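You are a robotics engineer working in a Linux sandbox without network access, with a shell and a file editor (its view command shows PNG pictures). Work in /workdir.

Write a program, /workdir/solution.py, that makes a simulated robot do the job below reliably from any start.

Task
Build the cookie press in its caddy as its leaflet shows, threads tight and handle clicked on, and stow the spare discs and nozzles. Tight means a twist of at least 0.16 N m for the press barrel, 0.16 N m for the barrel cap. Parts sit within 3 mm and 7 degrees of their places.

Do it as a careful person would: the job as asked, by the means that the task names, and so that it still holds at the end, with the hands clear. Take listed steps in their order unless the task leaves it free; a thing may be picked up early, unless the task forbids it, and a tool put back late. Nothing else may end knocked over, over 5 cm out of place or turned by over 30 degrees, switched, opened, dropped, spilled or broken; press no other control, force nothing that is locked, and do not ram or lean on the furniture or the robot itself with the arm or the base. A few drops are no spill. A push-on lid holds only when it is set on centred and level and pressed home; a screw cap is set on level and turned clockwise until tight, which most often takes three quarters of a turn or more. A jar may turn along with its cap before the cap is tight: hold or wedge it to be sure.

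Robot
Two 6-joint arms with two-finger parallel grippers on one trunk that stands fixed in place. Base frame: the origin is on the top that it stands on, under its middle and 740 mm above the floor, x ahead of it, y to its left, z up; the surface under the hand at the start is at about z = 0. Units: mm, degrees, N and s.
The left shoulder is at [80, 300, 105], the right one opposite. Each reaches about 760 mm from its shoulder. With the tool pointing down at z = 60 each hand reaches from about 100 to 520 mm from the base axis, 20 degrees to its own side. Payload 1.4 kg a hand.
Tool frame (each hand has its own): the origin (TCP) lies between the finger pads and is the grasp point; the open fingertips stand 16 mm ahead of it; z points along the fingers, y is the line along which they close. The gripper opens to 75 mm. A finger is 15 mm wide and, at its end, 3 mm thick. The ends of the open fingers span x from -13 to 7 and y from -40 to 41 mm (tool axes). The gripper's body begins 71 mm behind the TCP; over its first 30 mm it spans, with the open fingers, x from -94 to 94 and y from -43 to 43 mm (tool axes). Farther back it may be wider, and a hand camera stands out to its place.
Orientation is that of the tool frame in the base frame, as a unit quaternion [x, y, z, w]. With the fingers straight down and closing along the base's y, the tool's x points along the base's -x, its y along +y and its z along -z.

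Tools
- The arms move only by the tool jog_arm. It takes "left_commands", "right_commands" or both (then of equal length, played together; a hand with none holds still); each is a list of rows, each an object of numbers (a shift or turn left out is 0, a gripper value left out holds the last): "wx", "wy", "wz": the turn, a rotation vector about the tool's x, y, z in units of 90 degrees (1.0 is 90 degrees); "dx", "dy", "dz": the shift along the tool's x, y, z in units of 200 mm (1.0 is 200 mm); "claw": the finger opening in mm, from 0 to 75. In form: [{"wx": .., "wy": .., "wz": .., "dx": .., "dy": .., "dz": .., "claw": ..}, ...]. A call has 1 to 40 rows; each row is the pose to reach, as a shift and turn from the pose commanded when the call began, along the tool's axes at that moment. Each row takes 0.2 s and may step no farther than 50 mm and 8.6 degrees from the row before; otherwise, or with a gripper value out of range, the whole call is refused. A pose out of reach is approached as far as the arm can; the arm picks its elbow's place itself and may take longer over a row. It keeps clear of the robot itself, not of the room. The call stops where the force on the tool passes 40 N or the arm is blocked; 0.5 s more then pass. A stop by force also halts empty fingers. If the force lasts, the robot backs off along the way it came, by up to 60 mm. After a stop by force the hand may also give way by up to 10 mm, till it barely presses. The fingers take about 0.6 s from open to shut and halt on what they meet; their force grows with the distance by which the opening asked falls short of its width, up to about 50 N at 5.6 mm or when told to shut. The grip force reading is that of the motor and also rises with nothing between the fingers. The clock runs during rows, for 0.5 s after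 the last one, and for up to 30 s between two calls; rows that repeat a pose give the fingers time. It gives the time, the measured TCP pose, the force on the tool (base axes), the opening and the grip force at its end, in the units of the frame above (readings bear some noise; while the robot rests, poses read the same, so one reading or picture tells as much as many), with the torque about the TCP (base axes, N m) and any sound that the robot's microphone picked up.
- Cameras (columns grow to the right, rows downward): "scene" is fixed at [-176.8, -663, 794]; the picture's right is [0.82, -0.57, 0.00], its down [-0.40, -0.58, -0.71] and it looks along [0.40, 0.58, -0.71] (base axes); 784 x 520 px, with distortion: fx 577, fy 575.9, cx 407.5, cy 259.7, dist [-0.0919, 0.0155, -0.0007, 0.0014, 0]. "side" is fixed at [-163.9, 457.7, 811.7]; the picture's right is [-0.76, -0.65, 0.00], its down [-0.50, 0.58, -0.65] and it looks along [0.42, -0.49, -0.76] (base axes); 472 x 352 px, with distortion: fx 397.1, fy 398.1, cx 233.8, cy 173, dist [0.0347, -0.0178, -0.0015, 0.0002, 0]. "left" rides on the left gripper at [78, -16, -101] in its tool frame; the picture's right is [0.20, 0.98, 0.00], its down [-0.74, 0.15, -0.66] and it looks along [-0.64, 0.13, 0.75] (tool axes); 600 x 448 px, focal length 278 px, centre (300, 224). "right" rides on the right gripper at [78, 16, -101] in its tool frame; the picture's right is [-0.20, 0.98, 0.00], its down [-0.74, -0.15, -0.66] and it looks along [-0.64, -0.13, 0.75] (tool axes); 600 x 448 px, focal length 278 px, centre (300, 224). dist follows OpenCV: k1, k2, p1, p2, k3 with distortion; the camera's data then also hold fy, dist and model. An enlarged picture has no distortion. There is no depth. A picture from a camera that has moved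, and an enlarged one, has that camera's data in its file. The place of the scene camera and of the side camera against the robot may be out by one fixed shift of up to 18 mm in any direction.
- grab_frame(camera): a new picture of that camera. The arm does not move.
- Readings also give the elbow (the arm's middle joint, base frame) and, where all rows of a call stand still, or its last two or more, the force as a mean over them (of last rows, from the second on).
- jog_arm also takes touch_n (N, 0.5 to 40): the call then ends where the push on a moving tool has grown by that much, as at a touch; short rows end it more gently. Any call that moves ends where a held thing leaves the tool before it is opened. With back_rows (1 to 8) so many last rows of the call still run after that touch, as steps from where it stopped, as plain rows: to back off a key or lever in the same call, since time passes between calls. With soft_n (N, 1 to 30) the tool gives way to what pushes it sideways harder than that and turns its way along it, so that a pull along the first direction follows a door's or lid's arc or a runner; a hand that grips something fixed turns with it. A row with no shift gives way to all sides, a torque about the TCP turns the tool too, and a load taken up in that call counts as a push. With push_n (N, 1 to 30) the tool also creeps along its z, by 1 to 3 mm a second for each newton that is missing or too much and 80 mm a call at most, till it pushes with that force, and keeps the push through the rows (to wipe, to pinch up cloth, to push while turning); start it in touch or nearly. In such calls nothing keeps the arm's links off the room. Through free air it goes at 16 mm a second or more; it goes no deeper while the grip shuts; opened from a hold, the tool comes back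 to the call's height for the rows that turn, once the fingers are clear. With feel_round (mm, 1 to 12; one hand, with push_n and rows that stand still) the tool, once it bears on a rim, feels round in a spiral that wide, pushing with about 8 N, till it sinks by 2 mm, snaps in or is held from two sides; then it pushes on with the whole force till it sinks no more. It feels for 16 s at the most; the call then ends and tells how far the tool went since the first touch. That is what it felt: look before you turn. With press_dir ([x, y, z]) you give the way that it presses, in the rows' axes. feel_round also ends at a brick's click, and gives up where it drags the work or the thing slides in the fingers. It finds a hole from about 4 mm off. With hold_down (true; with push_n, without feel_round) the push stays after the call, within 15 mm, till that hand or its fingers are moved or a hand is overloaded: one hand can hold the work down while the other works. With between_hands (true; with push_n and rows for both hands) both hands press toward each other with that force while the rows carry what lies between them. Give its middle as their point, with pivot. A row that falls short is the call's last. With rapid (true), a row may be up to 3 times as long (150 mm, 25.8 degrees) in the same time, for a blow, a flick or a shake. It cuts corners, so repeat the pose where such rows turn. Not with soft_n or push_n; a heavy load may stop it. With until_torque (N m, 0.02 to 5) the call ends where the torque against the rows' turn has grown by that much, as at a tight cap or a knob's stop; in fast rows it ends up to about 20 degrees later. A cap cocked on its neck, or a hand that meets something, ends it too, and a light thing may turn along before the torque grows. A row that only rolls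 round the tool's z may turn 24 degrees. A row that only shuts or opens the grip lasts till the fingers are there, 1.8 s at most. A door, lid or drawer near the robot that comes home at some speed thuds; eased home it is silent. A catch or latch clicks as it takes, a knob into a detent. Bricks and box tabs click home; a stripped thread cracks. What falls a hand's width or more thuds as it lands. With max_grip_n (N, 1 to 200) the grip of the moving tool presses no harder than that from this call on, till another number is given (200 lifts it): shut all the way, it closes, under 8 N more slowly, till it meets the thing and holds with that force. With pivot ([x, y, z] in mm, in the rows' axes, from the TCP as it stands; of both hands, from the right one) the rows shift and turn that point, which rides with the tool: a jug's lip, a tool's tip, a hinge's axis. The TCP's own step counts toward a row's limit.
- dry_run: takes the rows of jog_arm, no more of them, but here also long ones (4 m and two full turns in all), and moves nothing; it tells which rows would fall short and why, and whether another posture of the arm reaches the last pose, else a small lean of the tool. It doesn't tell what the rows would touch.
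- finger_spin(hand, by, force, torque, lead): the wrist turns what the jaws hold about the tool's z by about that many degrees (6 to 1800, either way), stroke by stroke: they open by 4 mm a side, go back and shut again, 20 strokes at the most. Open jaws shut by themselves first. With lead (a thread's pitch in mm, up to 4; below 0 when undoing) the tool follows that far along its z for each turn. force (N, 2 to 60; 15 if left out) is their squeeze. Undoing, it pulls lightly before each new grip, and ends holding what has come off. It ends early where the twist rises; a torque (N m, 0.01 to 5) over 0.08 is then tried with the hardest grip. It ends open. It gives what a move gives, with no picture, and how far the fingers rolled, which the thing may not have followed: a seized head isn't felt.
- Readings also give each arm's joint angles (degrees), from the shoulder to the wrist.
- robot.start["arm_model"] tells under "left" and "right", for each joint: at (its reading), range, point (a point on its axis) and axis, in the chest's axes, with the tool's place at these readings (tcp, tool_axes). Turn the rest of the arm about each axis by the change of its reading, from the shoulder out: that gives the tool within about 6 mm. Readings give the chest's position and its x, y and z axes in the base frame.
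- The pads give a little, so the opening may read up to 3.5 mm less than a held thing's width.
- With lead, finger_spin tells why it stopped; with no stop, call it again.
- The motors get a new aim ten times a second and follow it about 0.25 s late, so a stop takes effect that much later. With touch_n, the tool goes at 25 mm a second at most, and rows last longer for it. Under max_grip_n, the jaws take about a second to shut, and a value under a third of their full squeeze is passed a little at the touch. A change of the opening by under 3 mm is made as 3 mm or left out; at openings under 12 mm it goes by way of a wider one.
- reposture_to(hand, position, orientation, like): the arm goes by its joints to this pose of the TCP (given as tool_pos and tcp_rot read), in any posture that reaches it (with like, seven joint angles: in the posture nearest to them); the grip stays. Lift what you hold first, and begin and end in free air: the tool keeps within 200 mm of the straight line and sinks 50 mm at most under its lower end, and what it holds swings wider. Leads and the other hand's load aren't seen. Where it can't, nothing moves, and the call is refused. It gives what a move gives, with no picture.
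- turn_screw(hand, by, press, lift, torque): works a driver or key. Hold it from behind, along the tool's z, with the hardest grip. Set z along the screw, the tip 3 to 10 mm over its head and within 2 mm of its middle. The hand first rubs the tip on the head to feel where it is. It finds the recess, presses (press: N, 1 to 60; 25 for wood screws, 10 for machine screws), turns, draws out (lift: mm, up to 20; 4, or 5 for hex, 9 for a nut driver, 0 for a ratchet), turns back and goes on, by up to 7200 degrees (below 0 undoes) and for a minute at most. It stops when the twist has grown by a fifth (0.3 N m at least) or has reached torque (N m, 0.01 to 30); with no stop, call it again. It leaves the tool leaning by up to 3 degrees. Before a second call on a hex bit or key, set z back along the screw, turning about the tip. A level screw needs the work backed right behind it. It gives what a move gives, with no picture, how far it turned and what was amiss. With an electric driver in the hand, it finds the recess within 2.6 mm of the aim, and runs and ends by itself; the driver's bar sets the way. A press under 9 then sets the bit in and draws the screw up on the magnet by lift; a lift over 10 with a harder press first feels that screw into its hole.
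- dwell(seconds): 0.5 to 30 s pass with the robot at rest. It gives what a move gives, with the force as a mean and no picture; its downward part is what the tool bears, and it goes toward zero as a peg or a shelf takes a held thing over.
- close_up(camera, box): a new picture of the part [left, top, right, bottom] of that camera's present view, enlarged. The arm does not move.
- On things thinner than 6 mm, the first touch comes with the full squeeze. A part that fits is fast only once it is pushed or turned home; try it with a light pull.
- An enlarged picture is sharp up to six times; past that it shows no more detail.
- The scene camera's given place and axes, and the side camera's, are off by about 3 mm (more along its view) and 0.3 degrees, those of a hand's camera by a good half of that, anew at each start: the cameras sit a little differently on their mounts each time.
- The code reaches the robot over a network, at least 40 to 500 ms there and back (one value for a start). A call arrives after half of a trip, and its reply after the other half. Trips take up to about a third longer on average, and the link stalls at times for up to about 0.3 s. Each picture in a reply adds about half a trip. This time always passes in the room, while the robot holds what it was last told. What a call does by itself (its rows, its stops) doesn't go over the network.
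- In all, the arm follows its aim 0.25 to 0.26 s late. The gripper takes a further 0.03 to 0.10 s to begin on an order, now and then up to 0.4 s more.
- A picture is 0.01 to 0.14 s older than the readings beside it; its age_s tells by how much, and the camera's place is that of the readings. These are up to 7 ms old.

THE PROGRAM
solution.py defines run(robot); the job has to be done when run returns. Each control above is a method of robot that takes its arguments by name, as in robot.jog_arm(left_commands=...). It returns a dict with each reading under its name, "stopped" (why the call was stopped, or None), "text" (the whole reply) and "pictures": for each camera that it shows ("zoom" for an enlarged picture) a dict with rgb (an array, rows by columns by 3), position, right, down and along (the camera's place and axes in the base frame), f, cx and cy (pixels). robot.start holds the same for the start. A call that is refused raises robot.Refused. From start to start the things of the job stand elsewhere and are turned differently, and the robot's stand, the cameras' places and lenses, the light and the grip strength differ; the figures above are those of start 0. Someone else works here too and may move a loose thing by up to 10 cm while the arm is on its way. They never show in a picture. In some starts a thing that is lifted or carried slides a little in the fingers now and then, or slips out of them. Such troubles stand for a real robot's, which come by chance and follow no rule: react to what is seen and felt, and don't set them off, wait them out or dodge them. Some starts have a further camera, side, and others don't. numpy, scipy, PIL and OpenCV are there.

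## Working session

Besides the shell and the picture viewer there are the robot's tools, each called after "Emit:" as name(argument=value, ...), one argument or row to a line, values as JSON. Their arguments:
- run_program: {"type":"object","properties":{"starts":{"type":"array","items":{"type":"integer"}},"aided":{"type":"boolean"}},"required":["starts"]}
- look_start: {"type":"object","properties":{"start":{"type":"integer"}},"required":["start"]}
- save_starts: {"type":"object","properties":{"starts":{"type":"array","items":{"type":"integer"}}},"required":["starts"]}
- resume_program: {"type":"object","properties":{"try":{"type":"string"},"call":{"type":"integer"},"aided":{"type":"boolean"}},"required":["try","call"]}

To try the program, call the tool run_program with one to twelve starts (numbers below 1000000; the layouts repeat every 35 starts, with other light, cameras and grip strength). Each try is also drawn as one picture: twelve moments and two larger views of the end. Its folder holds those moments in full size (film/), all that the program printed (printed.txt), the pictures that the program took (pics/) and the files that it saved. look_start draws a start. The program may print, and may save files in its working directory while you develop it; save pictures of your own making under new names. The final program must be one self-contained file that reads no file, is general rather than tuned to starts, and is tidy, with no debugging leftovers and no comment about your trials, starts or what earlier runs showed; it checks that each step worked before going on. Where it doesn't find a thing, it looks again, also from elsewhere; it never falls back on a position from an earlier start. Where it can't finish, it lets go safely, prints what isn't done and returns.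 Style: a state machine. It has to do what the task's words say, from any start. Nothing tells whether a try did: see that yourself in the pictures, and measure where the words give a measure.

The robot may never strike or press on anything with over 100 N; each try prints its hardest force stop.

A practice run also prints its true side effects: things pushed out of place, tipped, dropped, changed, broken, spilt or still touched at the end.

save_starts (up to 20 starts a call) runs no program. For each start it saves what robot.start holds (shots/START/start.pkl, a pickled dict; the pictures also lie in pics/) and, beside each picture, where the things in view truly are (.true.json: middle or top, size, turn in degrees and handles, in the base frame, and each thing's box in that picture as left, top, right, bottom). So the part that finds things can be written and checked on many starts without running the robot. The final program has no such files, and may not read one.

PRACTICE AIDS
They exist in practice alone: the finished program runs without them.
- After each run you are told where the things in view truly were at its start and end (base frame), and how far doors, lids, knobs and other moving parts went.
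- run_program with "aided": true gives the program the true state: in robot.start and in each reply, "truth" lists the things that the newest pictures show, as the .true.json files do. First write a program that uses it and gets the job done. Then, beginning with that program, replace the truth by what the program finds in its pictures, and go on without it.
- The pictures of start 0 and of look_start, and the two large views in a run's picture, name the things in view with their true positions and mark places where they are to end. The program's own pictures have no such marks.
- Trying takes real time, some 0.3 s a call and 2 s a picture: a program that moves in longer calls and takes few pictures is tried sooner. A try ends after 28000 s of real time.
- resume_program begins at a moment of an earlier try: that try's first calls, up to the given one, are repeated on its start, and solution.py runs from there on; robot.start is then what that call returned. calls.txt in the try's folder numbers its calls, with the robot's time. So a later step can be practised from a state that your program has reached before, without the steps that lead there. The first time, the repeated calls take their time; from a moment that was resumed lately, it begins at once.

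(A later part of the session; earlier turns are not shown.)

```bash
cd /workdir; cat src/e_world.py
```

```text
# ---------------------------------------------------------------- things, grips and room to move

Kind = namedtuple('Kind', 'shape skin least_match grips spins rests')
Grip = namedtuple('Grip', 'pose width lean cost')

PAD = 10.0
FLIP = turn(X, 180)
ANY_SPIN = np.arange(0, 360, 15.0)
LEANS = (0, 10, 20, 30, 40, 50, 60, 70, -15, -30, -45, -60)
LYING_LEANS = (90, 110, -90)


def side_grips(width, floors, cost=0.0, leans=LEANS):
    """Grips across a thing's axis, leaning off it, whose fingertips stay above one of the floors."""
    grips = []
    for rank, floor in enumerate(floors):
        for lean in leans:
            height = floor + (16 - PAD) * np.cos(np.radians(lean)) + 7 * abs(np.sin(np.radians(lean)))
            grips.append(Grip(shift(z=height) @ turn(Y, 180 - lean) @ shift(z=-PAD), width, lean,
                              cost + 6 * rank + 0.25 * min(abs(lean), 60) + 0.3 * np.clip(max(-lean, lean - 40), 0, 30)))
    return grips


def make_kind(shape, least_match, grips=(), spins=ANY_SPIN, rests=(np.eye(4),)):
    skin = [polygon(radius, z, 10) for _, _, middle, _, _, half, radius in shape.blocks
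            for z in np.linspace(middle - half, middle + half, 2 + int(half / 8))]
    return Kind(shape, np.vstack(skin), least_match, list(grips), spins, rests)


def disc_kind(paint):
    by_faces = Grip(turn(X, 90) @ shift(z=-18), 4.0, 90, 0.0)
    return make_kind(disc_shape(paint), 0.4 if paint == 'red' else 0.3, [by_faces] + side_grips(40, [-0.4], 30), np.arange(0, 360, 10.0),
                     [shift(z=2)])


KINDS = {
    'caddy': make_kind(caddy_shape(), 0.38, spins=[0]),
    'drainer': make_kind(drainer_shape(), 0.34, spins=[0]),
    'nozzle': make_kind(nozzle_shape(), 0.5, side_grips(22, [3.5])),
    'ring': make_kind(ring_shape(), 0.35,
                      [grip._replace(pose=turn(Z, 30) @ grip.pose) for grip in side_grips(52, [11.5])],
                      np.arange(0, 360, 60.0)),
    'barrel': make_kind(barrel_shape(), 0.55, side_grips(43, [65, 85, 45]) + side_grips(43, [50], leans=LYING_LEANS),
                        rests=[np.eye(4), shift(z=27.5) @ turn(Y, 93)]),
    'plunger': make_kind(plunger_shape(), 0.45, side_grips(10, [132, 100, 60])),
    'cap': make_kind(cap_shape(), 0.42, side_grips(53, [4])),
    'handle': make_kind(handle_shape(), 0.4, side_grips(36, [13])),
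    **{paint: disc_kind(paint) for paint in ('red', *SLOTS)},
}


class Thing:
    """A part of the job. It stands on the table, rides on another thing, is in a hand or is missing."""

    def __init__(self, name):
        self.name, self.kind, self.shape = name, KINDS[name], KINDS[name].shape
        self.base = self.local = self.last_seen = None

    @property
    def pose(self):
        if isinstance(self.base, Arm):
            return self.base.tool() @ self.local
        return self.local if self.base is None else self.base.pose @ self.local

    @property
    def middle(self):
        return carry(self.pose, [self.shape.middle])[0]

    @property
    def root(self):
        return self.base if isinstance(self.base, Thing) else self

    @property
    def known(self):
        return self.root.local is not None

    @property
    def standing(self):
        return self.known and not isinstance(self.base, Arm)

    def shown_by(self, fit, expected):
        """Whether a fit is good enough to be this thing; the farther from its expected pose, the better it must be."""
        distance = length((fit.pose - expected)[:3, 3])
        return fit.match > self.kind.least_match + np.clip(0.015 * (distance - 4), 0, 0.12)

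    def unspun(self, pose, like):
        """The pose without any turn about the thing's own axis that can't be seen."""
        return pose @ turn(Z, heading((invert(pose) @ like)[:3, X])) if len(self.kind.spins) > 6 else pose

    def put(self, local, base=None):
        self.base, self.local = base, local

    def lose(self):
        self.last_seen = self.middle if self.known else self.last_seen
        self.put(None)


def box_corners(shape, pose, margin=0.0):
    return carry(pose, grid(*zip(shape.low - margin, shape.high + margin)))


def behind_backdrop(points):
    """Whether points lie behind the slanted plane along which leaflets lean at the back of the table."""
    return points[..., X] > 505 + 0.5 * points[..., Z]


class Furniture:
    """Whatever stands about besides the job's things, as distances in a grid of cells."""

    CELL = 10.0
    CORNER = np.array([-400.0, -1100.0, 0.0])
    CELLS = (125, 220, 70)

    def __init__(self):
        places = self.CORNER + self.CELL * np.moveaxis(np.indices(self.CELLS), 0, -1)
        x, y, z = np.moveaxis(places, -1, 0)
        self.fixed = (np.hypot(x + 0.31 * np.maximum(z - 60, 0), y) < np.where(z < 90, 50, 32)) | (x > 690)
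        self.fixed |= (z < 5) & (np.abs(x - 60) < 35) & (np.abs(np.abs(y) - 300) < 100)
        self.doubtful = ((z < 195) | (behind_backdrop(places) & (z < 295))) & (x > -60) & ~self.fixed
        self.doubtful &= np.hypot(x - 60, np.abs(y) - 300) > 115
        self.places = places[self.doubtful].astype(np.float32)
        self.seen_through = np.zeros(len(self.places), bool)
        self.votes = np.zeros(len(self.places), np.int8)
        self.build([])

    def carve(self, view):
        """Notes the cells through which the view sees the bare table or something that is known."""
        pixels = view.project(self.places)
        shown = view.shows(pixels) & (length(self.places - view.eye) < 650)
        cluttered, known = view.pick(closed(view.strange, 18), pixels), view.pick(view.known, pixels)
        ends = view.eye + (self.places - view.eye) * (view.eye[Z] / np.maximum(view.eye[Z] - self.places[:, Z:], 1))
        harmless = known | (behind_backdrop(ends) & ~behind_backdrop(self.places))
        self.seen_through |= shown & ~cluttered & ~known
        self.votes += shown * np.where(harmless, 1, -1).astype(np.int8)

    def build(self, known):
        """Keeps what no view has cleared, as far as it could stand on the table beside the known shapes."""
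        low = np.flatnonzero(self.places[:, Z] < 15)
        for shape, pose in known:
            self.seen_through[low[shape.distance(carry(invert(pose), self.places[low])) < 32]] = True
        taken = np.zeros(self.CELLS, bool)
        taken[self.doubtful] = ~self.seen_through & (self.votes <= 0)
        for level in range(1, 31):
            below = taken[..., level - 1]
            taken[..., level] &= ndimage.binary_dilation(below, np.ones((3, 3))) if level % 2 else below
        taken[..., 0] = False
        taken[..., 8:22] |= taken[..., 6:20]
        self.field = (ndimage.distance_transform_edt(~(taken | self.fixed)) * self.CELL).astype(np.float32)

    def distance(self, points):
        cells = np.moveaxis((points - self.CORNER) / self.CELL, -1, 0)
        return ndimage.map_coordinates(self.field, cells, order=1, mode='nearest')


class NoWay(Setback):
    """No free way was found, and the arm has not moved."""


class World:
    """What is known of the table, and the ways that an arm can take over it while the other one rests or holds a part."""

    JOINT_LEVERS = np.array([5, 5, 4, 3, 3, 1.5])
    WAY_MARGIN = 14.0

    def __init__(self, arms, things):
        self.arms, self.things = arms, things
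        self.furniture = Furniture()
        self.random = np.random.default_rng(0)

    def named(self, name):
        return [thing for thing in self.things if thing.name == name]

    def riders(self, base):
        return [thing for thing in self.things if thing.base is base]

    def whole(self, base, without=()):
        """One shape for a thing and all that rides on it."""
        shape = Shape()
        shape.include(base.shape, np.eye(4))
        for rider in self.riders(base):
            if rider not in without:
                shape.include(rider.shape, rider.local)
        return shape

    def shapes(self, without=()):
        return [(thing.shape, thing.pose) for thing in self.things
                if thing.known and thing not in without and thing.root not in without]

    def scene(self, without=()):
        """The shapes that may be in the way of a camera."""
        return self.shapes(without) + [arm.fingers() for arm in self.arms]

    def obstacles(self, without=()):
        """The things that stand about, and the room within which a missing one may be."""
        shapes = [(thing.shape, thing.pose) for thing in self.things if thing.standing and thing not in without]
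        for thing in self.things:
            if thing.local is None and thing.last_seen is not None:
                room = Shape()
                room.enclose(grid([-130, 130], [-130, 130], [0, self.whole(thing).high[Z]]))
                room.block(0, room.high[Z], 130)
                shapes.append((room, shift(*thing.last_seen[:2])))
        return shapes

    def ground(self, spots):
        """The height of what a loose thing would rest on at these spots."""
        heights = np.zeros(len(spots))
        for name, top in (('caddy', DECK), ('drainer', 6.0)):
            for tray in self.named(name):
                if tray.known:
                    heights[(np.abs(carry(invert(tray.pose), spots)) < tray.shape.high)[:, :2].all(1)] = top
        return heights

    def clearance(self, arm, angles, opening, obstacles, load=None):
        """How much room the arm, and the points that it carries, have beyond their margins."""
        links = arm.links(angles)
        spheres, table = arm.body(links, opening), arm.spheres
        link, radius, margin = table[:, 0], table[:, 4], table[:, 5]
        if load is not None:
            spheres = np.concatenate([spheres, carry(links[:, 5], load)], 1)
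            link, radius, margin = (np.r_[column, np.full(len(load), value)]
                                    for column, value in ((link, 6), (radius, 0), (margin, 2)))
        trunk, hand, moving = link <= 1, link >= 4, link >= 2
        own = length(spheres[:, hand, None] - spheres[:, None, trunk]) - radius[hand, None] - radius[trunk]
        gaps = [np.maximum(own - 11, (own - 5) / 3)]
        spheres, size = spheres[:, moving], (radius + margin)[moving]
        gaps += [spheres[..., 2] - size, self.furniture.distance(spheres) - size - 8]
        for other in self.arms:
            if other is not arm:
                big = other.spheres[:, 4] > 10
                theirs = other.body(other.links(other.angles if other.load else REST), 75)[big]
                gaps.append(length(spheres[:, size > 9, None] - theirs) - size[size > 9, None] - other.spheres[big, 4] - 35)
        room = np.min([gap.reshape(len(angles), -1).min(1) for gap in gaps], 0)
        for shape, pose in obstacles:
            local = carry(invert(pose), spheres)
            rows, columns = np.nonzero(((local > shape.low - size[:, None] - 30)
                                        & (local < shape.high + size[:, None] + 30)).all(-1))
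            np.minimum.at(room, rows, shape.distance(local[rows, columns]) - size[columns])
        return np.minimum(room, 30)

    def route(self, arm, goal, opening):
        """Corners of a free way from the arm's angles to the goal, or None."""
        obstacles = self.obstacles() + [(other.load.shape, other.load.pose) for other in self.arms
                                        if other.load and other is not arm]
        load = carry(arm.load.local, arm.load.kind.skin) if arm.load else None
        ends = np.array([arm.angles, goal])
        room_at_ends = self.clearance(arm, ends, opening, obstacles, load)

        def free(angles):
            from_ends = length((angles[:, None] - ends) * self.JOINT_LEVERS)
            need = np.minimum((room_at_ends - 1.5 + 0.15 * from_ends).min(1), self.WAY_MARGIN)
            return (self.clearance(arm, angles, opening, obstacles, load) >= need) & (joint_room(angles) >= 0)

        raised = grid([0], [-6, -14, -25, -40], [0, -10], [0], [0], [0])
        nodes = [*(ends[:, None] + raised).reshape(-1, 6), *(np.r_[end[0], REST[1:]] for end in ends)]
        around = ends[self.random.integers(2, size=160)] + self.random.normal([0, -14, -5, 0, 0, 0], [15, 14, 14, 10, 12, 25], (160, 6))
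        nodes = np.vstack([nodes, around])
        nodes = np.vstack([ends, nodes[free(nodes)]])
        spans = length((nodes[:, None] - nodes) * self.JOINT_LEVERS)
        costs, checked = spans + 40, set()
        for _ in range(250):
            before = dijkstra(costs, indices=1, return_predecessors=True)[1]
            way = [0]
            while way[-1] > 1 or len(way) == 1:
                way.append(before[way[-1]])
            if way[-1] < 0:
                return None
            for a, b in zip(way, way[1:]):
                if (a, b) not in checked and not free(np.linspace(nodes[a], nodes[b], 2 + int(spans[a, b] / 10))).all():
                    costs[a, b] = costs[b, a] = np.inf
                    break
                checked |= {(a, b), (b, a)}
            else:
                return nodes[way[1:]]
        return None

    def travel(self, arm, goal, opening=None):
        for other in self.arms:
            if other is not arm and not other.load and np.abs(other.angles - REST).max() > 5 and goal is not REST:
                self.travel(other, REST)
        if not arm.in_step:
            arm.get_in_step()
        corners = self.route(arm, goal, max(opening or 0, arm.opening))
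        if corners is None:
            raise NoWay(f'the {arm.name} arm has no free way')
        arm.follow(corners, opening)
```

```bash
cd /workdir; cat src/f_plan.py src/g_sight.py
```

```text
# ---------------------------------------------------------------- planning a transfer

Stance = namedtuple('Stance', 'cost place rise')
Transfer = namedtuple('Transfer', 'cost arm grip source target final')


def wide_opening(grip):
    return min(max(grip.width + 24, 40 if grip.width > 5 else 26), 75)


def loose_opening(grip):
    return grip.width + 11


def raised(pose, rise):
    return shift(z=rise) @ pose


def swung(pose, centre, angle):
    """The pose, turned about the vertical through a point."""
    return shift(*centre) @ turn(Z, angle) @ shift(*-centre) @ pose


def likenesses(thing, pose):
    """The poses in which the thing looks and sits the same."""
    poses = pose @ turn(Z, thing.kind.spins)
    return np.concatenate([poses, poses @ FLIP]) if thing.kind.shape.low[Z] < 0 else poses


def stances(world, arm, thing, pose, grips, opening, lift):
    """For each numbered grip the best way to hold the thing at that pose, coming and going straight down and up."""
    places = likenesses(thing, pose)
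    obstacles = world.obstacles([thing]) + [(thing.shape, pose)]
    top = carry(pose, thing.kind.skin)[:, Z].max()
    found = {}
    for number, grip in grips.items():
        tools = places @ grip.pose
        rises = np.maximum(top + 16 - carry(tools, [[-6.5, 0, 16], [7, 0, 16]])[..., Z].min(1), lift)
        angles = arm.solve(raised(tools[:, None], rises[:, None] * [0, 0.3, 0.65, 1]))
        room = joint_room(angles).min(1)
        slant = angle_between(tools[:, :3, Z], np.array([0, 0, -1]))
        able = np.flatnonzero((room > 2) & (slant < 75) & (np.ptp(angles, axis=1).max(1) < 70))
        if not len(able):
            continue
        gap = world.clearance(arm, angles[able].reshape(-1, 6), opening(grip), obstacles).reshape(-1, 4)
        cost = (4 * np.maximum(7 - room[able], 0) + 3 * np.maximum(3 - gap[:, 0], 0) + 0.5 * np.maximum(12 - gap[:, 3], 0)
                + 0.15 * slant[able] + np.abs(angles[able, 0] - [0, 10, 0, 0, 90, 0]) @ [0.03, 0.12, 0, 0, 0.1, 0.04])
        cost[gap.min(1) < 0] = np.inf
        if np.isfinite(cost.min()):
            best = able[cost.argmin()]
            found[number] = Stance(cost.min(), places[best], rises[best])
    return found


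def swing_range(world, arm, thing, tool, centre, opening):
    """How far the hand can swing either way about the vertical through the centre."""
    turns = np.arange(-100, 101, 5)
    angles = arm.solve(swung(tool, centre, turns))
    free = joint_room(angles) > 4
    free[free] = world.clearance(arm, angles[free], opening, world.obstacles([thing])) > 0 if free.any() else []
    return turns[(turns < 0) & ~free].max(initial=-105) + 5, turns[(turns > 0) & ~free].min(initial=105) - 5


def free_spots(world, thing, near):
    """Open places on the table, those on the way between the near points first."""
    others = world.obstacles([thing])
    ys = [pose[Y, 3] for _, pose in world.obstacles()]
    spots = grid(np.arange(130, 480, 35.0), np.arange(min(ys) - 40, max(ys) + 40, 35.0), [8.0])
    gap = np.min([world.furniture.distance(spots + [0, 0, 25]) - 25]
                 + [shape.distance(carry(invert(pose), spots)) for shape, pose in others], 0) - thing.shape.high[X]
    reach = np.min([np.abs(length(spots[:, :2] - [60, arm.side * 300]) - 300) for arm in world.arms], 0)
    cost = sum(length(spots - point) for point in near) + 5 * np.maximum(80 - gap, 0) + reach
    return spots[gap > 30][np.argsort(cost[gap > 30])]


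def stops_for(world, thing, goal):
    """Poses on the table where the thing could be set down on its way: upright first, then lying too."""
    spots = free_spots(world, thing, [thing.middle, goal[:3, 3]])
    upright, *lying = thing.kind.rests
    for spot in spots[:12]:
        yield shift(*spot[:2]) @ upright
    for number, spot in enumerate(spots[:90:2]):
        for rest in [upright] + lying:
            pose = turn(Z, 137.0 * number) @ rest
            pose = shift(*spot[:2] - carry(pose, [thing.shape.middle])[0, :2]) @ pose
            skin = carry(pose, thing.kind.skin)
            if all(shape.distance(carry(invert(at), skin)).min() > 25 for shape, at in world.obstacles([thing])):
                yield pose


def plan_transfer(world, thing, step, goal, held=None):
    """The next move of the thing: to its goal, or to a stop where it can be taken anew.

    For a thing in a hand, held is the grip that the hand has on it.
    """
    grips = dict(enumerate(thing.kind.grips + ([held] if held else [])))

    def holds(pose, some, opening, rise):
        return {(arm, number): stance for arm in world.arms
                for number, stance in stances(world, arm, thing, pose, some, opening, rise).items()}

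    if held:
        sources = {(thing.base, len(grips) - 1): Stance(0.0, thing.pose, 0.0)}
    else:
        sources = holds(thing.pose, grips, wide_opening, 40)
    fitting = {number: grip for number, grip in grips.items() if step.leans[0] <= grip.lean <= step.leans[1]}
    onward = {}
    for (arm, number), stance in holds(goal, fitting, loose_opening, step.mouth + step.sink + 20).items():
        grip = grips[number]
        cost = stance.cost + grip.cost + step.awkwardness(world, arm, thing, stance.place @ grip.pose, grip)
        if np.isfinite(cost):
            onward[arm, number] = cost, stance, True
    stops, poses, best, patience = [], stops_for(world, thing, goal), None, 8
    while sources and onward and patience:
        for stop in stops + stops:
            rest = min([stance.cost + onward[hold][0] for hold, stance in stop.items()
                        if hold in onward and grips[hold[1]] is not held], default=np.inf)
            for hold, stance in stop.items():
                cost = stance.cost + grips[hold[1]].cost + 50 + rest
                if cost < onward.get(hold, [np.inf])[0]:
                    onward[hold] = cost, stance, False
        best = min((Transfer(stance.cost + onward[hold][0], hold[0], grips[hold[1]], stance, *onward[hold][1:])
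                    for hold, stance in sources.items() if hold in onward), key=lambda plan: plan.cost, default=None)
        pose = next(poses, None)
        if pose is None or (best and best.final and best.cost < 90):
            break
        stops.append(holds(pose, grips, wide_opening, 40))
        patience -= best is not None
    return best


# ---------------------------------------------------------------- looking about

RESTING = (12, 12, 1.5, 0.5, 0.5, 10)
UNCALIBRATED = (15, 15, 15, 4, 4, 5)
PEERING = 12.0


def relocate(shape, pose, view, scene, reach=20.0, turns=(0,), leeway=RESTING):
    """Fits a thing that should rest about at that pose."""
    middle, count = carry(pose, [shape.middle])[0], 1 if shape.reach > 90 else 4
    starts = [found for angle in turns for found in slide(shape, swung(pose, middle, angle), view, scene, reach, count)]
    fits = []
    for best in peaks(np.array([score for score, _ in starts]), np.array([start[:3, 3] for _, start in starts]), 2, count):
        start = starts[best][1]
        ray = carry(start, [shape.middle])[0] - view.eye
        if ray[Z] < -0.3 * length(ray):
            start = shift(*ray * (pose[Z, 3] - start[Z, 3]) / ray[Z]) @ start
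        fits.append(align(shape, start, [view], scene, raised(start, pose[Z, 3] - start[Z, 3]), leeway))
    return max(fits, key=lambda fit: fit.match)


def levelled(seen, rest):
    """The rest pose, moved over the table to where the thing is seen."""
    spin = (seen[:3, :3] @ rest[:3, :3].T)[:2, :2]
    pose = turn(Z, np.degrees(np.arctan2(spin[1, 0] - spin[0, 1], np.trace(spin)))) @ rest
    pose[:2, 3] = seen[:2, 3]
    return pose


class Lookout:
    """Postures from which an arm's camera can look at the table."""

    def __init__(self, world, arm):
        self.world, self.arm, self.visited = world, arm, []
        angles = world.random.uniform([-115, -45, 45, 35, 40, -100], [115, 50, 140, 83, 140, 100], (14000, 6))
        tools = chain(arm.side, angles)[:, 5]
        self.angles = angles[(tools[:, Z, 3] > 110) & (tools[:, Z, 3] < 400) & (tools[:, Z, Z] < -0.35)]
        self.view = Overview(arm.picture, arm.lens, [(fingers_shape(PEERING), np.eye(4))], np.zeros((0, 3)), np.zeros(0))

    def sharpness(self, points, angles=None):
        """For each posture and point: 0 if the point is out of sight, and nearer 1 the better it is seen."""
        tools = self.arm.tool(self.angles if angles is None else angles)
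        pixels = self.view.project(carry(invert(tools), points))
        sight = points - (tools @ self.arm.lens)[:, None, :3, 3]
        steep = -sight[..., Z] / length(sight)
        shown = self.view.holds(pixels, 25) & self.view.shows(pixels)
        return shown * np.clip(2.5 * steep - 0.4, 0, 1) * np.minimum(300 / length(sight), 1)

    def novelty(self):
        """Nearer 1 the more a posture differs from those visited lately."""
        visited = np.reshape(self.visited[-8:], (-1, 6))
        return length((self.angles[:, None] - visited) * [1, 1, 1, 1, 1, 0.5]).min(1, initial=70) / 70

    def go(self, merit):
        """Moves to the best posture that can be reached; tells whether there was one."""
        arm, world = self.arm, self.world
        merit = merit - 1e-4 * merit.max() * length((self.angles - arm.angles) * World.JOINT_LEVERS)
        for batch in np.array_split(np.argsort(-merit), len(merit) // 200)[:15]:
            batch = batch[merit[batch] > 0]
            if not len(batch):
                break
            for best in batch[world.clearance(arm, self.angles[batch], 75, world.obstacles()) > 12][:3]:
                try:
                    world.travel(arm, self.angles[best], None if arm.load else PEERING)
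                except NoWay:
                    continue
                self.visited.append(self.angles[best])
                return True
        return False

    def face(self, points, axes=()):
        """Moves to a new view of the points, aslant to the axes and past an arm that holds something."""
        merit = self.sharpness(points).mean(1) * self.novelty()
        sights = unit((self.arm.tool(self.angles) @ self.arm.lens)[:, :3, 3] - points.mean(0))
        for axis in axes:
            merit *= 0.1 + np.abs(np.sin(2 * np.radians(angle_between(sights, axis))))
        for other in self.world.arms:
            if other.load and other is not self.arm:
                balls = other.body(other.links(other.angles), other.opening) - points.mean(0)
                beside = np.sqrt(np.maximum(length(balls) ** 2 - np.maximum(sights @ balls.T, 0) ** 2, 0))
                merit *= np.clip((beside - other.spheres[:, 4])[:, other.spheres[:, 4] > 10].min(1) / 25, 0.02, 1)
        return self.go(merit)


class Survey:
    """Looks over the table with the hands' cameras, to find things and to chart what else stands there."""

    PLACES = grid(np.arange(-20, 660, 35.0), np.arange(-900, 720, 35.0), [0.0])

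    def __init__(self, world):
        self.world, self.views, self.stand = world, [], [(stand_shape(), np.eye(4))]
        self.lookouts = {arm: Lookout(world, arm) for arm in world.arms}

    def overview(self, arm):
        picture, pose = arm.photo()
        balls, radii = [], []
        for other in self.world.arms:
            big = (other.spheres[:, 4] > 10) & ((other.spheres[:, 0] < 5) | (other is not arm))
            balls.append(other.body(other.links(other.angles), other.opening)[big])
            radii.append(other.spheres[big, 4] + 5)
        hand = [arm.fingers()] + [(thing.shape, thing.pose) for thing in self.world.riders(arm)]
        return Overview(picture, pose, hand, np.vstack(balls), np.concatenate(radii))

    def tour(self, interest, stops):
        """Goes to the lookouts that show most of the places of interest, and yields each arm and its view."""
        prospects = {arm: np.minimum(lookout.sharpness(self.PLACES), 0.6) for arm, lookout in self.lookouts.items()}
        seen = np.zeros(len(self.PLACES))
        for _ in range(stops):
            gains = {arm: np.maximum(prospect - seen, 0) @ interest * np.minimum(2 * self.lookouts[arm].novelty(), 1)
                     for arm, prospect in prospects.items()}
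            able = (arm for arm in sorted(gains, key=lambda arm: -gains[arm].max())
                    if gains[arm].max() > 0.012 * interest.sum() and self.lookouts[arm].go(gains[arm]))
            arm = next(able, None)
            if arm is None:
                return
            view = self.overview(arm)
            yield arm, view
            sharp = self.lookouts[arm].sharpness(self.PLACES, arm.angles[None])[0]
            seen = np.maximum(seen, sharp * view.shows(view.project(self.PLACES)))

    def nearness(self, points, reach):
        return np.exp(-(length(self.PLACES[:, None, :2] - np.array(points)[:, :2]).min(1) / reach) ** 2)

    def search(self, wanted, interest, stops, leeway=RESTING):
        for arm, view in self.tour(interest, stops):
            self.views.append(view)
            for name in dict.fromkeys(thing.name for thing in wanted if not thing.known):
                self.spot(arm, view, [thing for thing in wanted if thing.name == name and not thing.known], leeway)
            if all(thing.known for thing in wanted):
                return

    def spot(self, arm, view, missing, leeway):
        """Looks closely at the likeliest places for missing things of one kind."""
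        world, kind, shape = self.world, missing[0].kind, self.world.whole(missing[0])
        view.explain(world.shapes() + self.stand)
        pitch = np.clip(np.median(shape.high - shape.low) / 10, 3, 10)
        table = grid(np.arange(-50, 660, pitch), np.arange(-950, 750, pitch), [0.0])
        table[:, Z] = world.ground(table)
        near_solid, candidates = grown(view.solid, 3), []
        for rest in kind.rests:
            middles = table + [0, 0, carry(rest, [shape.middle])[0, Z]]
            pixels = view.project(middles)
            spots = table[view.shows(pixels) & view.pick(near_solid, pixels) & (length(middles - view.eye) < 620)]
            period = 360 / len(kind.spins) if rest is kind.rests[0] else 360
            scores, poses = view.sweep(shape, rest, spots, np.arange(0, period, np.clip(800 / shape.reach, 6, 20)))
            candidates += [(scores[best], poses[best], period) for best in peaks(scores, spots, 0.5 * shape.reach + 15, 5)
                           if scores[best] > np.interp(shape.reach, [30, 100], [0.25, 0.13])]
        for score, guess, period in sorted(candidates, key=lambda found: -found[0])[:len(missing) + 1]:
            middle = carry(guess, [shape.middle])[0]
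            if not missing or any(length(thing.middle - middle) < 18 for thing in world.things if thing.standing):
                continue
            close = arm.look(box_corners(shape, guess, 15 + 0.15 * shape.reach), 4)
            fit = max((relocate(shape, swung(guess, middle, angle), close, world.scene(), 10 + 0.1 * shape.reach,
                                (-5, 0, 5) if period > 15 else (0,), leeway) for angle in np.arange(0, period, 180)), key=lambda fit: fit.match)
            trace('spot', missing[0], close, shape, fit, score=score)
            if fit.match > 0.6:
                missing.pop().put(levelled(fit.pose, guess))

    def chart(self, near=(), stops=0):
        """Brings the furniture up to date, and looks again at what is in doubt near some points."""
        world = self.world
        for view in self.views:
            view.explain(world.shapes() + self.stand)
            world.furniture.carve(view)
        self.views = []
        world.furniture.build([(thing.shape, thing.pose) for thing in world.things if thing.standing])
        if stops:
            doubt = world.furniture.distance(self.PLACES + [0, 0, 70]) < 25
            self.views = [view for _, view in self.tour(self.nearness(near, 130) * doubt, stops)]
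            self.chart()


class Calibration:
    """A Kalman filter over both arms' errors and the caddy's place, fed with views of the caddy."""

    def __init__(self, arms, caddy):
        self.arms, self.caddy = arms, caddy
        self.spread = np.diag(np.r_[ERROR_SPREAD, ERROR_SPREAD, 20, 20, 5] ** 2)

    def forget_caddy(self):
        self.spread[-3:] = self.spread[:, -3:] = 0
        self.spread[-3:, -3:] = np.diag([60, 60, 20]) ** 2

    def update(self, arm, view, fit):
        in_camera = invert(view.pose) @ fit.pose
        size = len(ERROR_GUESS)
        first = size * self.arms.index(arm)
        used = np.r_[first:first + size, -3:0]

        def caddy_pose(step):
            return nudge(self.caddy.pose, np.r_[step[-3:-1], 0, 0, 0, step[-1]])

        def miss(step):
            return twist_between(caddy_pose(step), arm.tool(errors=arm.errors + step[first:first + size]) @ arm.lens @ in_camera)

        step = np.zeros(len(self.spread))
        for _ in range(2):
            now, slopes = miss(step), np.zeros((6, len(step)))
            slopes[:, used] = np.transpose([(miss(step + 0.01 * way) - now) * 100 for way in np.eye(len(step))[used]])
            by_joints = slopes[:, first:first + 6] * [0.1, 0.04, 0.04, 0.08, 0.1, 0.1]
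            noise = 4 * fit.spread + by_joints @ by_joints.T + np.diag([0.3, 0.3, 0.3, 0.05, 0.05, 0.05]) ** 2
            weight = invert(slopes @ self.spread @ slopes.T + noise)
            surprise = slopes @ step - now
            gain = self.spread @ slopes.T @ weight
            step = gain @ surprise
        if surprise @ weight @ surprise > 40:
            return False
        self.spread = self.spread - gain @ slopes @ self.spread
        self.caddy.put(caddy_pose(step))
        for other, change in zip(self.arms, step[:-3].reshape(2, -1)):
            other.errors = other.errors + change
        return True
```

```bash
cd /workdir; cat src/h_job.py
```

```text
# ---------------------------------------------------------------- the job

class Step:
    """A part and its seat in the caddy's frame.

    The part first meets its mate mouth mm above the place where it comes to rest, and the
    finish, if there is one, takes it another sink mm down to the seat.
    """

    def __init__(self, name, seat, mouth, leans, finish=None, sink=0.0):
        self.name, self.seat, self.mouth, self.leans, self.finish, self.sink = name, seat, mouth, leans, finish, sink
        self.stowing = name == 'nozzle' or name in SLOTS
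        self.play = 1.5 if finish == 'drop' else 2.8
        self.part, self.setbacks, self.misses, self.turned = None, 0, 0, 0.0

    def needs_witness(self):
        """Whether the hand's own camera won't do: the part is too long for it, or has missed before."""
        return self.mouth > 100 or self.misses > 0

    def awkwardness(self, world, arm, thing, tool, grip):
        """What the finish adds to the cost of holding the part at its seat like that."""
        if self.finish == 'screw':
            low, high = swing_range(world, arm, thing, tool, (tool @ invert(grip.pose))[:3, 3], loose_opening(grip))
            return 1500 / (high - low) if high - low >= 35 else np.inf
        if self.finish == 'press':
            return 3 * max(16 + arm.solve(tool)[3] - JOINT_HIGH[3], 0)
        return 0.0


class Swing:
    """The arc on which a hand screws a part on, and how many strokes running have met the torque."""

    def __init__(self, tool, centre, low, high):
        self.tool, self.centre, self.low, self.high, self.stops = tool, centre, low, high, 0

    def angle(self, tool):
        return twist_between(self.tool, tool)[5]

    def path(self, start, end, pace, rise):
        angles = np.linspace(start, end, 2 + int(abs(end - start) / pace))[1:]
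        return swung(raised(self.tool, rise), self.centre, angles)


def leaflet_steps():
    return [
        *(Step(paint, shift(*at, 34) @ turn(X, 90), 14, (90, 90)) for paint, at in SLOTS.items()),
        *(Step('nozzle', shift(*at, DECK), 14, (-30, 50)) for at in PEGS),
        Step('ring', shift(z=DECK), 9, (-30, 50)),
        Step('red', shift(z=41), 3, (-30, 40), 'drop'),
        Step('barrel', shift(z=33), 4, (-15, 30), 'screw', 5.5),
        Step('plunger', shift(z=43), 115, (0, 60)),
        Step('cap', shift(z=146), 51, (0, 50), 'screw', 6.0),
        Step('handle', shift(z=191.3), 11, (0, 50), 'press', 1.2),
    ]


class Job:
    """The state machine: each state is a method that returns the next state, or None at the end."""

    SETBACKS_PER_STEP = 8
    MOST_STATES = 900
    TIGHT_TORQUE = 0.35

    def __init__(self, robot):
        self.robot = robot
        self.arms = [Arm(robot, 'left', 1), Arm(robot, 'right', -1)]
        names = ['caddy', 'drainer', 'cap', 'ring', 'handle', 'barrel', 'plunger', *['nozzle'] * 4, *DRAINER_PLACES]
        self.world = World(self.arms, [Thing(name) for name in names])
        self.caddy, drainer = self.world.things[:2]
        for paint, place in DRAINER_PLACES.items():
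            self.world.named(paint)[0].put(place, drainer)
        self.survey, self.calibration = Survey(self.world), Calibration(self.arms, self.caddy)
        self.steps = leaflet_steps()
        self.step, self.arm = self.steps[0], self.arms[0]
        self.thing = self.plan = self.place = self.site = self.tool = self.swing = None
        self.resume = self.wake

    def run(self, state):
        for _ in range(self.MOST_STATES):
            trace('state', self, state)
            try:
                state = state()
            except (Setback, self.robot.Refused) as trouble:
                print(f'Setback: {trouble}')
                self.step.setbacks += 1
                state = self.recover if self.step.setbacks < 2 * self.SETBACKS_PER_STEP else None
            if state is None:
                break

    # ---- getting to know the table

    def wake(self):
        for arm in self.arms:
            arm.get_in_step()
            lifted = np.r_[arm.aim[0], max(arm.aim[1] - 32, REST[1]), arm.aim[2:]]
            arm.follow([lifted, np.r_[arm.aim[0], REST[1:]], REST])
        self.resume = self.find_caddy
        return self.find_caddy

    def find_caddy(self):
        ahead = self.survey.nearness([[290, y] for y in range(-300, 1, 50)], 300)
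        self.survey.search([self.caddy], ahead, 8, UNCALIBRATED)
        self.survey.views = []
        if not self.caddy.known:
            raise Setback('the caddy is not to be seen')
        self.calibration.forget_caddy()
        return self.calibrate

    def calibrate(self):
        """Learns each arm's errors by looking at the caddy from several postures."""
        caddy = self.caddy
        for arm in sorted(self.arms, key=lambda arm: -arm.side * caddy.middle[Y]):
            good = 0
            for _ in range(8):
                deck = carry(caddy.pose, grid(np.linspace(-140, 140, 6), [-45, 45], [DECK]))
                if good == 5 or not self.survey.lookouts[arm].face(deck):
                    break
                reach, turns = (50, range(-8, 9, 2)) if good < 2 else (15, (0,))
                view = arm.look(box_corners(caddy.shape, caddy.pose, reach))
                fit = relocate(caddy.shape, caddy.pose, view, [arm.fingers()], reach, turns, UNCALIBRATED)
                trace('calibrate', caddy, view, caddy.shape, fit)
                good += fit.match > 0.5 and self.calibration.update(arm, view, fit)
            if good < 2 and arm.side * caddy.middle[Y] > -200:
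                caddy.put(None)
                raise Setback('the caddy is not where it was seen')
        self.resume = self.take_stock
        return self.take_stock

    def take_stock(self):
        things = self.world.things
        around = np.exp(-((Survey.PLACES[:, Y] - self.caddy.middle[Y]) / 560) ** 4)
        self.survey.search([thing for thing in things if thing.local is None], around, 14)
        self.survey.chart([thing.middle for thing in things if thing.known], 5)
        self.resume = self.choose
        return self.choose

    def seek(self):
        """Looks for what is missing, first where it was last seen."""
        missing = [thing for thing in self.world.things if thing.local is None]
        last = [thing.last_seen for thing in missing if thing.last_seen is not None]
        needed = [self.caddy] + [thing.root for thing in self.world.named(self.step.name)]
        if last:
            self.survey.search(missing, self.survey.nearness(last, 130), 4)
        if not all(thing.known for thing in needed):
            self.survey.search(missing, self.survey.nearness([thing.middle for thing in self.world.things
                                                              if thing.known] + last, 300), 8)
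        self.survey.chart()
        if not all(thing.known for thing in needed):
            self.step.setbacks += 2
        return self.choose

    # ---- taking a part

    def choose(self):
        """Picks the next step of the leaflet and plans the next move of its part."""
        if self.arm.load:
            return self.replan if self.caddy.known or self.step.setbacks >= self.SETBACKS_PER_STEP else self.seek
        left = [step for step in self.steps if not step.part
                and not (step.stowing and step.setbacks >= self.SETBACKS_PER_STEP)]
        if not left or left[0].setbacks >= self.SETBACKS_PER_STEP:
            return self.park
        self.step = step = left[0]
        placed = [other.part for other in self.steps]
        things = [thing for thing in self.world.named(step.name) if thing not in placed and thing.known]
        if not things or not self.caddy.known:
            return self.seek
        goal = self.caddy.pose @ step.seat
        for self.thing in sorted(things, key=lambda thing: length(thing.middle - goal[:3, 3])):
            self.plan = plan_transfer(self.world, self.thing, step, goal)
            if self.plan:
                self.arm = self.plan.arm
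                return self.approach
        self.survey.chart([self.thing.middle, goal[:3, 3]], 3)
        raise Setback(f'there is no way to take the {step.name} part to its place')

    def refit(self, base, view, without=()):
        """Where a tray and its load are in this view; it is given up for lost if it is not there."""
        shape = self.world.whole(base, without)
        scene = self.world.scene([base]) + [(thing.shape, thing.pose) for thing in without]
        fit = relocate(shape, base.pose, view, scene, 14, (-3, 0, 3), (4, 4, 2, 0.6, 0.6, 1.5))
        trace('refit', base, view, shape, fit)
        if not base.shown_by(fit, base.pose):
            base.lose()
            raise Setback(f'the {base.name} is not where it was')
        base.put(levelled(fit.pose, base.pose))
        return fit.pose

    def approach(self):
        """Hovers over the part and sees where exactly it is."""
        arm, thing, grip, source = self.arm, self.thing, self.plan.grip, self.plan.source
        self.world.travel(arm, arm.solve(raised(source.place @ grip.pose, source.rise)), wide_opening(grip))
        view = arm.look(box_corners(thing.shape, source.place, 40 if thing.base else 22), 4)
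        guess = source.place
        if thing.base:
            guess = invert(thing.base.pose) @ guess
            guess = self.refit(thing.base, view) @ guess
            fit = align(thing.shape, guess, [view], self.world.scene([thing]), guess, (1, 1, 0.7, 1, 1, 1))
        else:
            fit = relocate(thing.shape, guess, view, self.world.scene([thing]), 20, (-6, 0, 6))
        trace('approach', thing, view, thing.shape, fit)
        if not thing.shown_by(fit, guess):
            thing.lose()
            raise Setback(f'the {thing.name} part is not where it was')
        self.place = thing.unspun(fit.pose, source.place)
        if not thing.base:
            thing.put(levelled(self.place @ invert(source.place) @ thing.pose, thing.pose))
        moved = twist_between(source.place, self.place)
        if max(length(moved[:3]), length(moved[3:])) > 9:
            self.step.setbacks += 0.5
            return self.choose
        return self.grasp

    def holding(self):
        width = self.plan.grip.width
        return max(width - 5, 0.8) < self.arm.opening < width + 2.5

    def grasp(self):
        arm, thing, grip, rise = self.arm, self.thing, self.plan.grip, self.plan.source.rise
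        self.tool = self.place @ grip.pose
        arm.settle(raised(self.tool, 0.8 * rise), within=1.5)
        arm.settle(raised(self.tool, 14))
        arm.settle(self.tool, 7)
        if length(twist_between(self.tool, arm.tool())[:3]) > 3.5:
            raise Setback(f'the fingers did not get round the {thing.name} part')
        arm.set_jaws(0, 6)
        trace('grasp', self)
        if not self.holding():
            arm.set_jaws(wide_opening(grip))
            if self.step.setbacks > 1:
                thing.lose()
            raise Setback(f'the {thing.name} part was not gripped')
        if self.step.turned and thing.base:
            self.site = self.place
            return self.start_screwing
        planned = invert(grip.pose)
        thing.put(nudge(planned, twist_between(planned, invert(arm.tool()) @ self.place) * [1, 0, 1, 0, 1, 0]), arm)
        arm.load = thing
        arm.glide(raised(self.tool, rise), 15)
        return self.bring

    # ---- bringing it to its place

    def replan(self):
        """Plans anew for the grip that the hand now has."""
        thing, step = self.thing, self.step
        if step.setbacks >= self.SETBACKS_PER_STEP:
            return self.abandon
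        held = self.plan.grip._replace(pose=invert(thing.local))
        plan = plan_transfer(self.world, thing, step, self.caddy.pose @ step.seat, held)
        if plan is None:
            return self.abandon
        self.plan = plan
        return self.bring

    def abandon(self):
        """Chooses any free place on the table for the part in the hand."""
        thing = self.thing
        held = self.plan.grip._replace(pose=invert(thing.local))
        for pose in stops_for(self.world, thing, thing.pose):
            for stance in stances(self.world, self.arm, thing, pose, {0: held}, loose_opening, 40).values():
                self.plan = self.plan._replace(grip=held, target=stance, final=False)
                return self.bring
        raise Setback(f'there is no place to put the {thing.name} part down')

    def see_grip(self, views, leeway):
        """Measures how the part sits between the fingers, and searches more widely if it seems to have slid."""
        thing, tool, scene = self.thing, self.arm.tool(), self.world.scene([self.thing])
        fit = align(thing.shape, thing.pose, views, scene, thing.pose, leeway, tool[:3, :3])
        trace('in hand', thing, views[-1], thing.shape, fit, scene=scene)
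        if fit.match < 0.62:
            pads = tool @ shift(z=PAD)
            starts = [slide(thing.shape, pads @ turn(Y, angle) @ invert(pads) @ thing.pose, views[0], scene, 14)[0]
                      for angle in range(-30, 31, 5)]
            start = max(starts, key=lambda found: found[0])[1]
            prior = shift(*-tool[:3, Y] * ((start - thing.pose)[:3, 3] @ tool[:3, Y])) @ start
            slid = align(thing.shape, start, views, scene, prior, np.maximum(leeway, (8, 0, 8, 0, 8, 0)), tool[:3, :3])
            trace('slid', thing, views[0], thing.shape, slid, scene=scene)
            fit = slid if slid.match > fit.match + 0.12 else fit
        if fit.match > 0.35:
            thing.put(invert(tool) @ thing.unspun(fit.pose, thing.pose), self.arm)

    def bring(self):
        """Carries the part over its place and looks at both."""
        arm, thing, plan, step = self.arm, self.thing, self.plan, self.step
        self.world.travel(arm, arm.solve(raised(plan.target.place @ plan.grip.pose, plan.target.rise)))
        if not self.holding():
            raise Setback(f'the {thing.name} part has left the hand')
        self.site, self.place = self.caddy.pose, invert(self.caddy.pose) @ plan.target.place
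        if plan.final and step.needs_witness():
            return self.witness
        corners = box_corners(thing.shape, thing.pose, 12)
        view = arm.look(np.vstack([corners, self.around_seat()]) if plan.final else corners)
        if plan.final:
            self.site = self.refit(self.caddy, view)
        self.see_grip([view], (2.5, 0.7, 2.5, 0.7, 2.5, 0.7))
        return self.replan if self.has_slid() else self.insert if plan.final else self.set_down

    def witness(self):
        """The other hand looks from two sides at how the part hangs over its mate."""
        helper = next(arm for arm in self.arms if arm is not self.arm)
        mouth = raised(self.site @ self.step.seat, self.step.sink + self.step.mouth)[:3, 3]
        points, views = mouth + grid([-40, 40], [-40, 40], [-35, 55]), []
        for _ in range(2):
            if self.survey.lookouts[helper].face(points, [self.site[:3, Z]] + [view.eye - mouth for view in views]):
                views.append(helper.look(points))
                views[-1].move(self.site @ invert(self.refit(self.caddy, views[-1])))
                self.caddy.put(self.site)
        self.world.travel(helper, REST)
        if views:
            self.see_grip(views, (4, 4, 3, 1.5, 2.5, 1.5))
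        return self.replan if self.has_slid() else self.insert

    def has_slid(self):
        slid = twist_between(self.plan.grip.pose, invert(self.thing.local))
        return max(length(slid[:3]), length(slid[3:])) > 7

    def around_seat(self):
        """Points round the part's seat, down to the deck, for a camera to take in."""
        seat = self.step.seat[:3, 3]
        return carry(self.caddy.pose, grid(seat[X] + np.array([-55, 55]), seat[Y] + np.array([-55, 55]),
                                           [DECK, min(seat[Z] + self.step.mouth, 158)]))

    def set_down(self):
        arm, thing = self.arm, self.thing
        self.tool = self.plan.target.place @ invert(thing.local)
        arm.settle(raised(self.tool, 12), within=1.5)
        arm.glide(raised(self.tool, -4), 5)
        self.let_go(self.plan.target.place, None)
        return self.choose

    def height(self):
        return self.arm.tool()[Z, 3] - self.tool[Z, 3]

    def let_go(self, local, base):
        arm = self.arm
        arm.glide(raised(self.tool, max(self.height(), 0) - 1.5))
        arm.set_jaws(loose_opening(self.plan.grip))
        arm.load = None
        self.thing.put(local, base)
        arm.glide(raised(self.tool, self.plan.target.rise), 15)

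    def insert(self):
        arm, thing, step = self.arm, self.thing, self.step
        mouth, step.turned = step.sink + step.mouth, 0.0
        arm.settle(raised(self.site @ self.place @ invert(thing.local), mouth + 8), within=1.5)
        if not step.needs_witness():
            self.site = self.refit(self.caddy, arm.look(self.around_seat()))
        aside = 1.3 * np.sqrt(max(step.misses - 1, 0)) * turn(Z, 137.5 * step.misses)[:3, X]
        self.tool = shift(*aside) @ self.site @ self.place @ invert(thing.local)
        arm.settle(raised(self.tool, mouth + 3), 5)
        if step.finish == 'drop':
            arm.glide(raised(self.tool, -1), 4)
            trace('down', self, -1)
            return self.release
        stages = [(mouth - 9, mouth - 3.5, 5)] if step.mouth > 8 else []
        stages += [(step.sink + 6, step.sink + 14, 10)] if step.mouth > 30 else []
        for aim, limit, pace in stages + [(step.sink - 5, step.sink + 4, 5)]:
            arm.glide(raised(self.tool, aim), pace)
            trace('down', self, aim)
            if self.height() > limit:
                step.misses += 1
                arm.glide(raised(self.tool, self.plan.target.rise), 10)
                raise Setback(f'the {thing.name} part did not go in')
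        return {'screw': self.start_screwing, 'press': self.press}.get(step.finish, self.release)

    def start_screwing(self):
        """From here on the part counts as sitting on its thread, and is not lifted any more."""
        arm, step = self.arm, self.step
        arm.load = None
        self.thing.put(step.seat, self.caddy)
        step.turned = max(step.turned, 1.0)
        self.swing = Swing(self.tool, self.site[:3, 3], *swing_range(self.world, arm, self.thing, self.tool, self.site[:3, 3],
                                                                     loose_opening(self.plan.grip)))
        arm.send([arm.solve(raised(self.tool, self.thread_left() - 7))] * 2)
        return self.stroke

    def thread_left(self):
        """About how far the part still has to sink."""
        return self.step.sink * max(1 - self.step.turned / 750, 0)

    def stroke(self):
        """Turns the part clockwise, as far as the wrist goes or until the torque is met."""
        arm, step, swing = self.arm, self.step, self.swing
        start = swing.angle(arm.tool())
        path = swing.path(start, swing.low, 2 if swing.stops else 4, self.thread_left() - 7)
        ran = arm.send(arm.within_limits(arm.solve(path)), until_torque=self.TIGHT_TORQUE)
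        turned = start - swing.angle(arm.tool())
        trace('stroke', self, start, start - turned, step.turned)
        if not ran and 'torque' not in str(arm.reading['stopped']):
            raise Setback(f'the {step.name} could not be turned')
        swing.stops = 0 if ran else 1 if turned > 12 else swing.stops + 1
        step.turned += turned
        if step.turned > 2000:
            step.setbacks = self.SETBACKS_PER_STEP
            raise Setback(f'the {step.name} does not get tight')
        return self.swing_back

    def swing_back(self):
        """Lets go and swings back for a new grip. The thread is tight once a fresh stroke met the torque at once."""
        arm, swing, tight = self.arm, self.swing, self.swing.stops > 1
        if not arm.in_step:
            arm.get_in_step()
        start = swing.angle(arm.tool())
        arm.goal = arm.aim
        arm.glide(swing.path(start, start, 1, self.thread_left())[-1])
        arm.set_jaws(loose_opening(self.plan.grip))
        path = arm.solve(swing.path(start, 0 if tight else swing.high, 6, self.thread_left()))
        if not arm.send(arm.within_limits([*path, path[-1]])):
            raise Setback(f'the hand met something as it swung round the {self.step.name}')
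        arm.goal = arm.aim
        if tight:
            arm.glide(raised(self.tool, self.plan.target.rise), 15)
            return self.check
        arm.set_jaws(0, 6)
        if not self.holding():
            raise Setback(f'the {self.step.name} was not gripped again')
        return self.stroke

    def press(self):
        """Pushes the handle down, harder and harder, until it clicks."""
        arm = self.arm
        touching = arm.solve(raised(self.tool, self.height() - 1))
        for force in range(6, 28, 3):
            ran = arm.send([arm.within_limits(touching + arm.lead_for([0, 0, -force]))] * 4)
            trace('down', self, force)
            if 'snap' in str(arm.reading.get('heard')):
                arm.send([touching] * 2)
                arm.goal = arm.aim
                return self.release
            if not ran:
                break
        arm.get_in_step()
        arm.glide(raised(self.tool, self.plan.target.rise), 10)
        raise Setback('the handle did not click')

    def release(self):
        self.let_go(self.step.seat, self.caddy)
        return self.check

    def check(self):
        """Looks whether the part sits where it should, from elsewhere too while there is doubt."""
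        arm, thing, step, astray = self.arm, self.thing, self.step, None
        for look in range(3):
            corners = box_corners(thing.shape, thing.pose, 5)
            if look and not self.survey.lookouts[arm].face(corners, [thing.pose[:3, Z]]):
                break
            view = arm.look(np.vstack([self.around_seat(), corners]))
            site = self.refit(self.caddy, view, [thing])
            seat = site @ step.seat
            fit = align(thing.shape, seat, [view], self.world.scene([thing]), seat, (2, 2, 3, 3, 3, 3))
            trace('check', thing, view, thing.shape, fit, seat=seat)
            if thing.shown_by(fit, seat):
                off = length(np.cross((fit.pose - seat)[:3, 3], unit(seat[:3, 3] - view.eye)))
                if off < step.play and angle_between(fit.pose[:3, Z], seat[:3, Z]) < 2 * step.play:
                    step.part = thing
                    return self.choose
                astray = invert(site) @ fit.pose
        if astray is None:
            thing.lose()
        else:
            thing.put(astray, self.caddy)
        raise Setback(f'the {thing.name} part is not in its place')

    # ---- trouble and the end

    def recover(self):
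        """Notes whether the hand still holds its part, and gets it clear."""
        for arm in self.arms:
            if not arm.in_step:
                arm.get_in_step()
        arm = self.arm
        if arm.load and not self.holding():
            arm.load.lose()
            arm.load = None
        if self.plan and not arm.load and 0.8 < arm.opening < loose_opening(self.plan.grip) - 3:
            arm.set_jaws(loose_opening(self.plan.grip))
        tool = arm.tool()
        for rise in (50, 30, 15):
            if tool[Z, 3] < 200 and joint_room(arm.solve(raised(tool, rise))) > 1:
                arm.goal = arm.aim
                arm.glide(raised(tool, rise))
                break
        return self.resume

    def park(self):
        for arm in self.arms:
            self.world.travel(arm, REST)
        return None

    def report(self):
        undone = [step.name for step in self.steps if not step.part]
        print('Not done: ' + ', '.join(undone) if undone else 'The press is built and the spare parts are stowed.')


def run(robot):
    job = Job(robot)
    job.run(job.wake)
    job.report()
```

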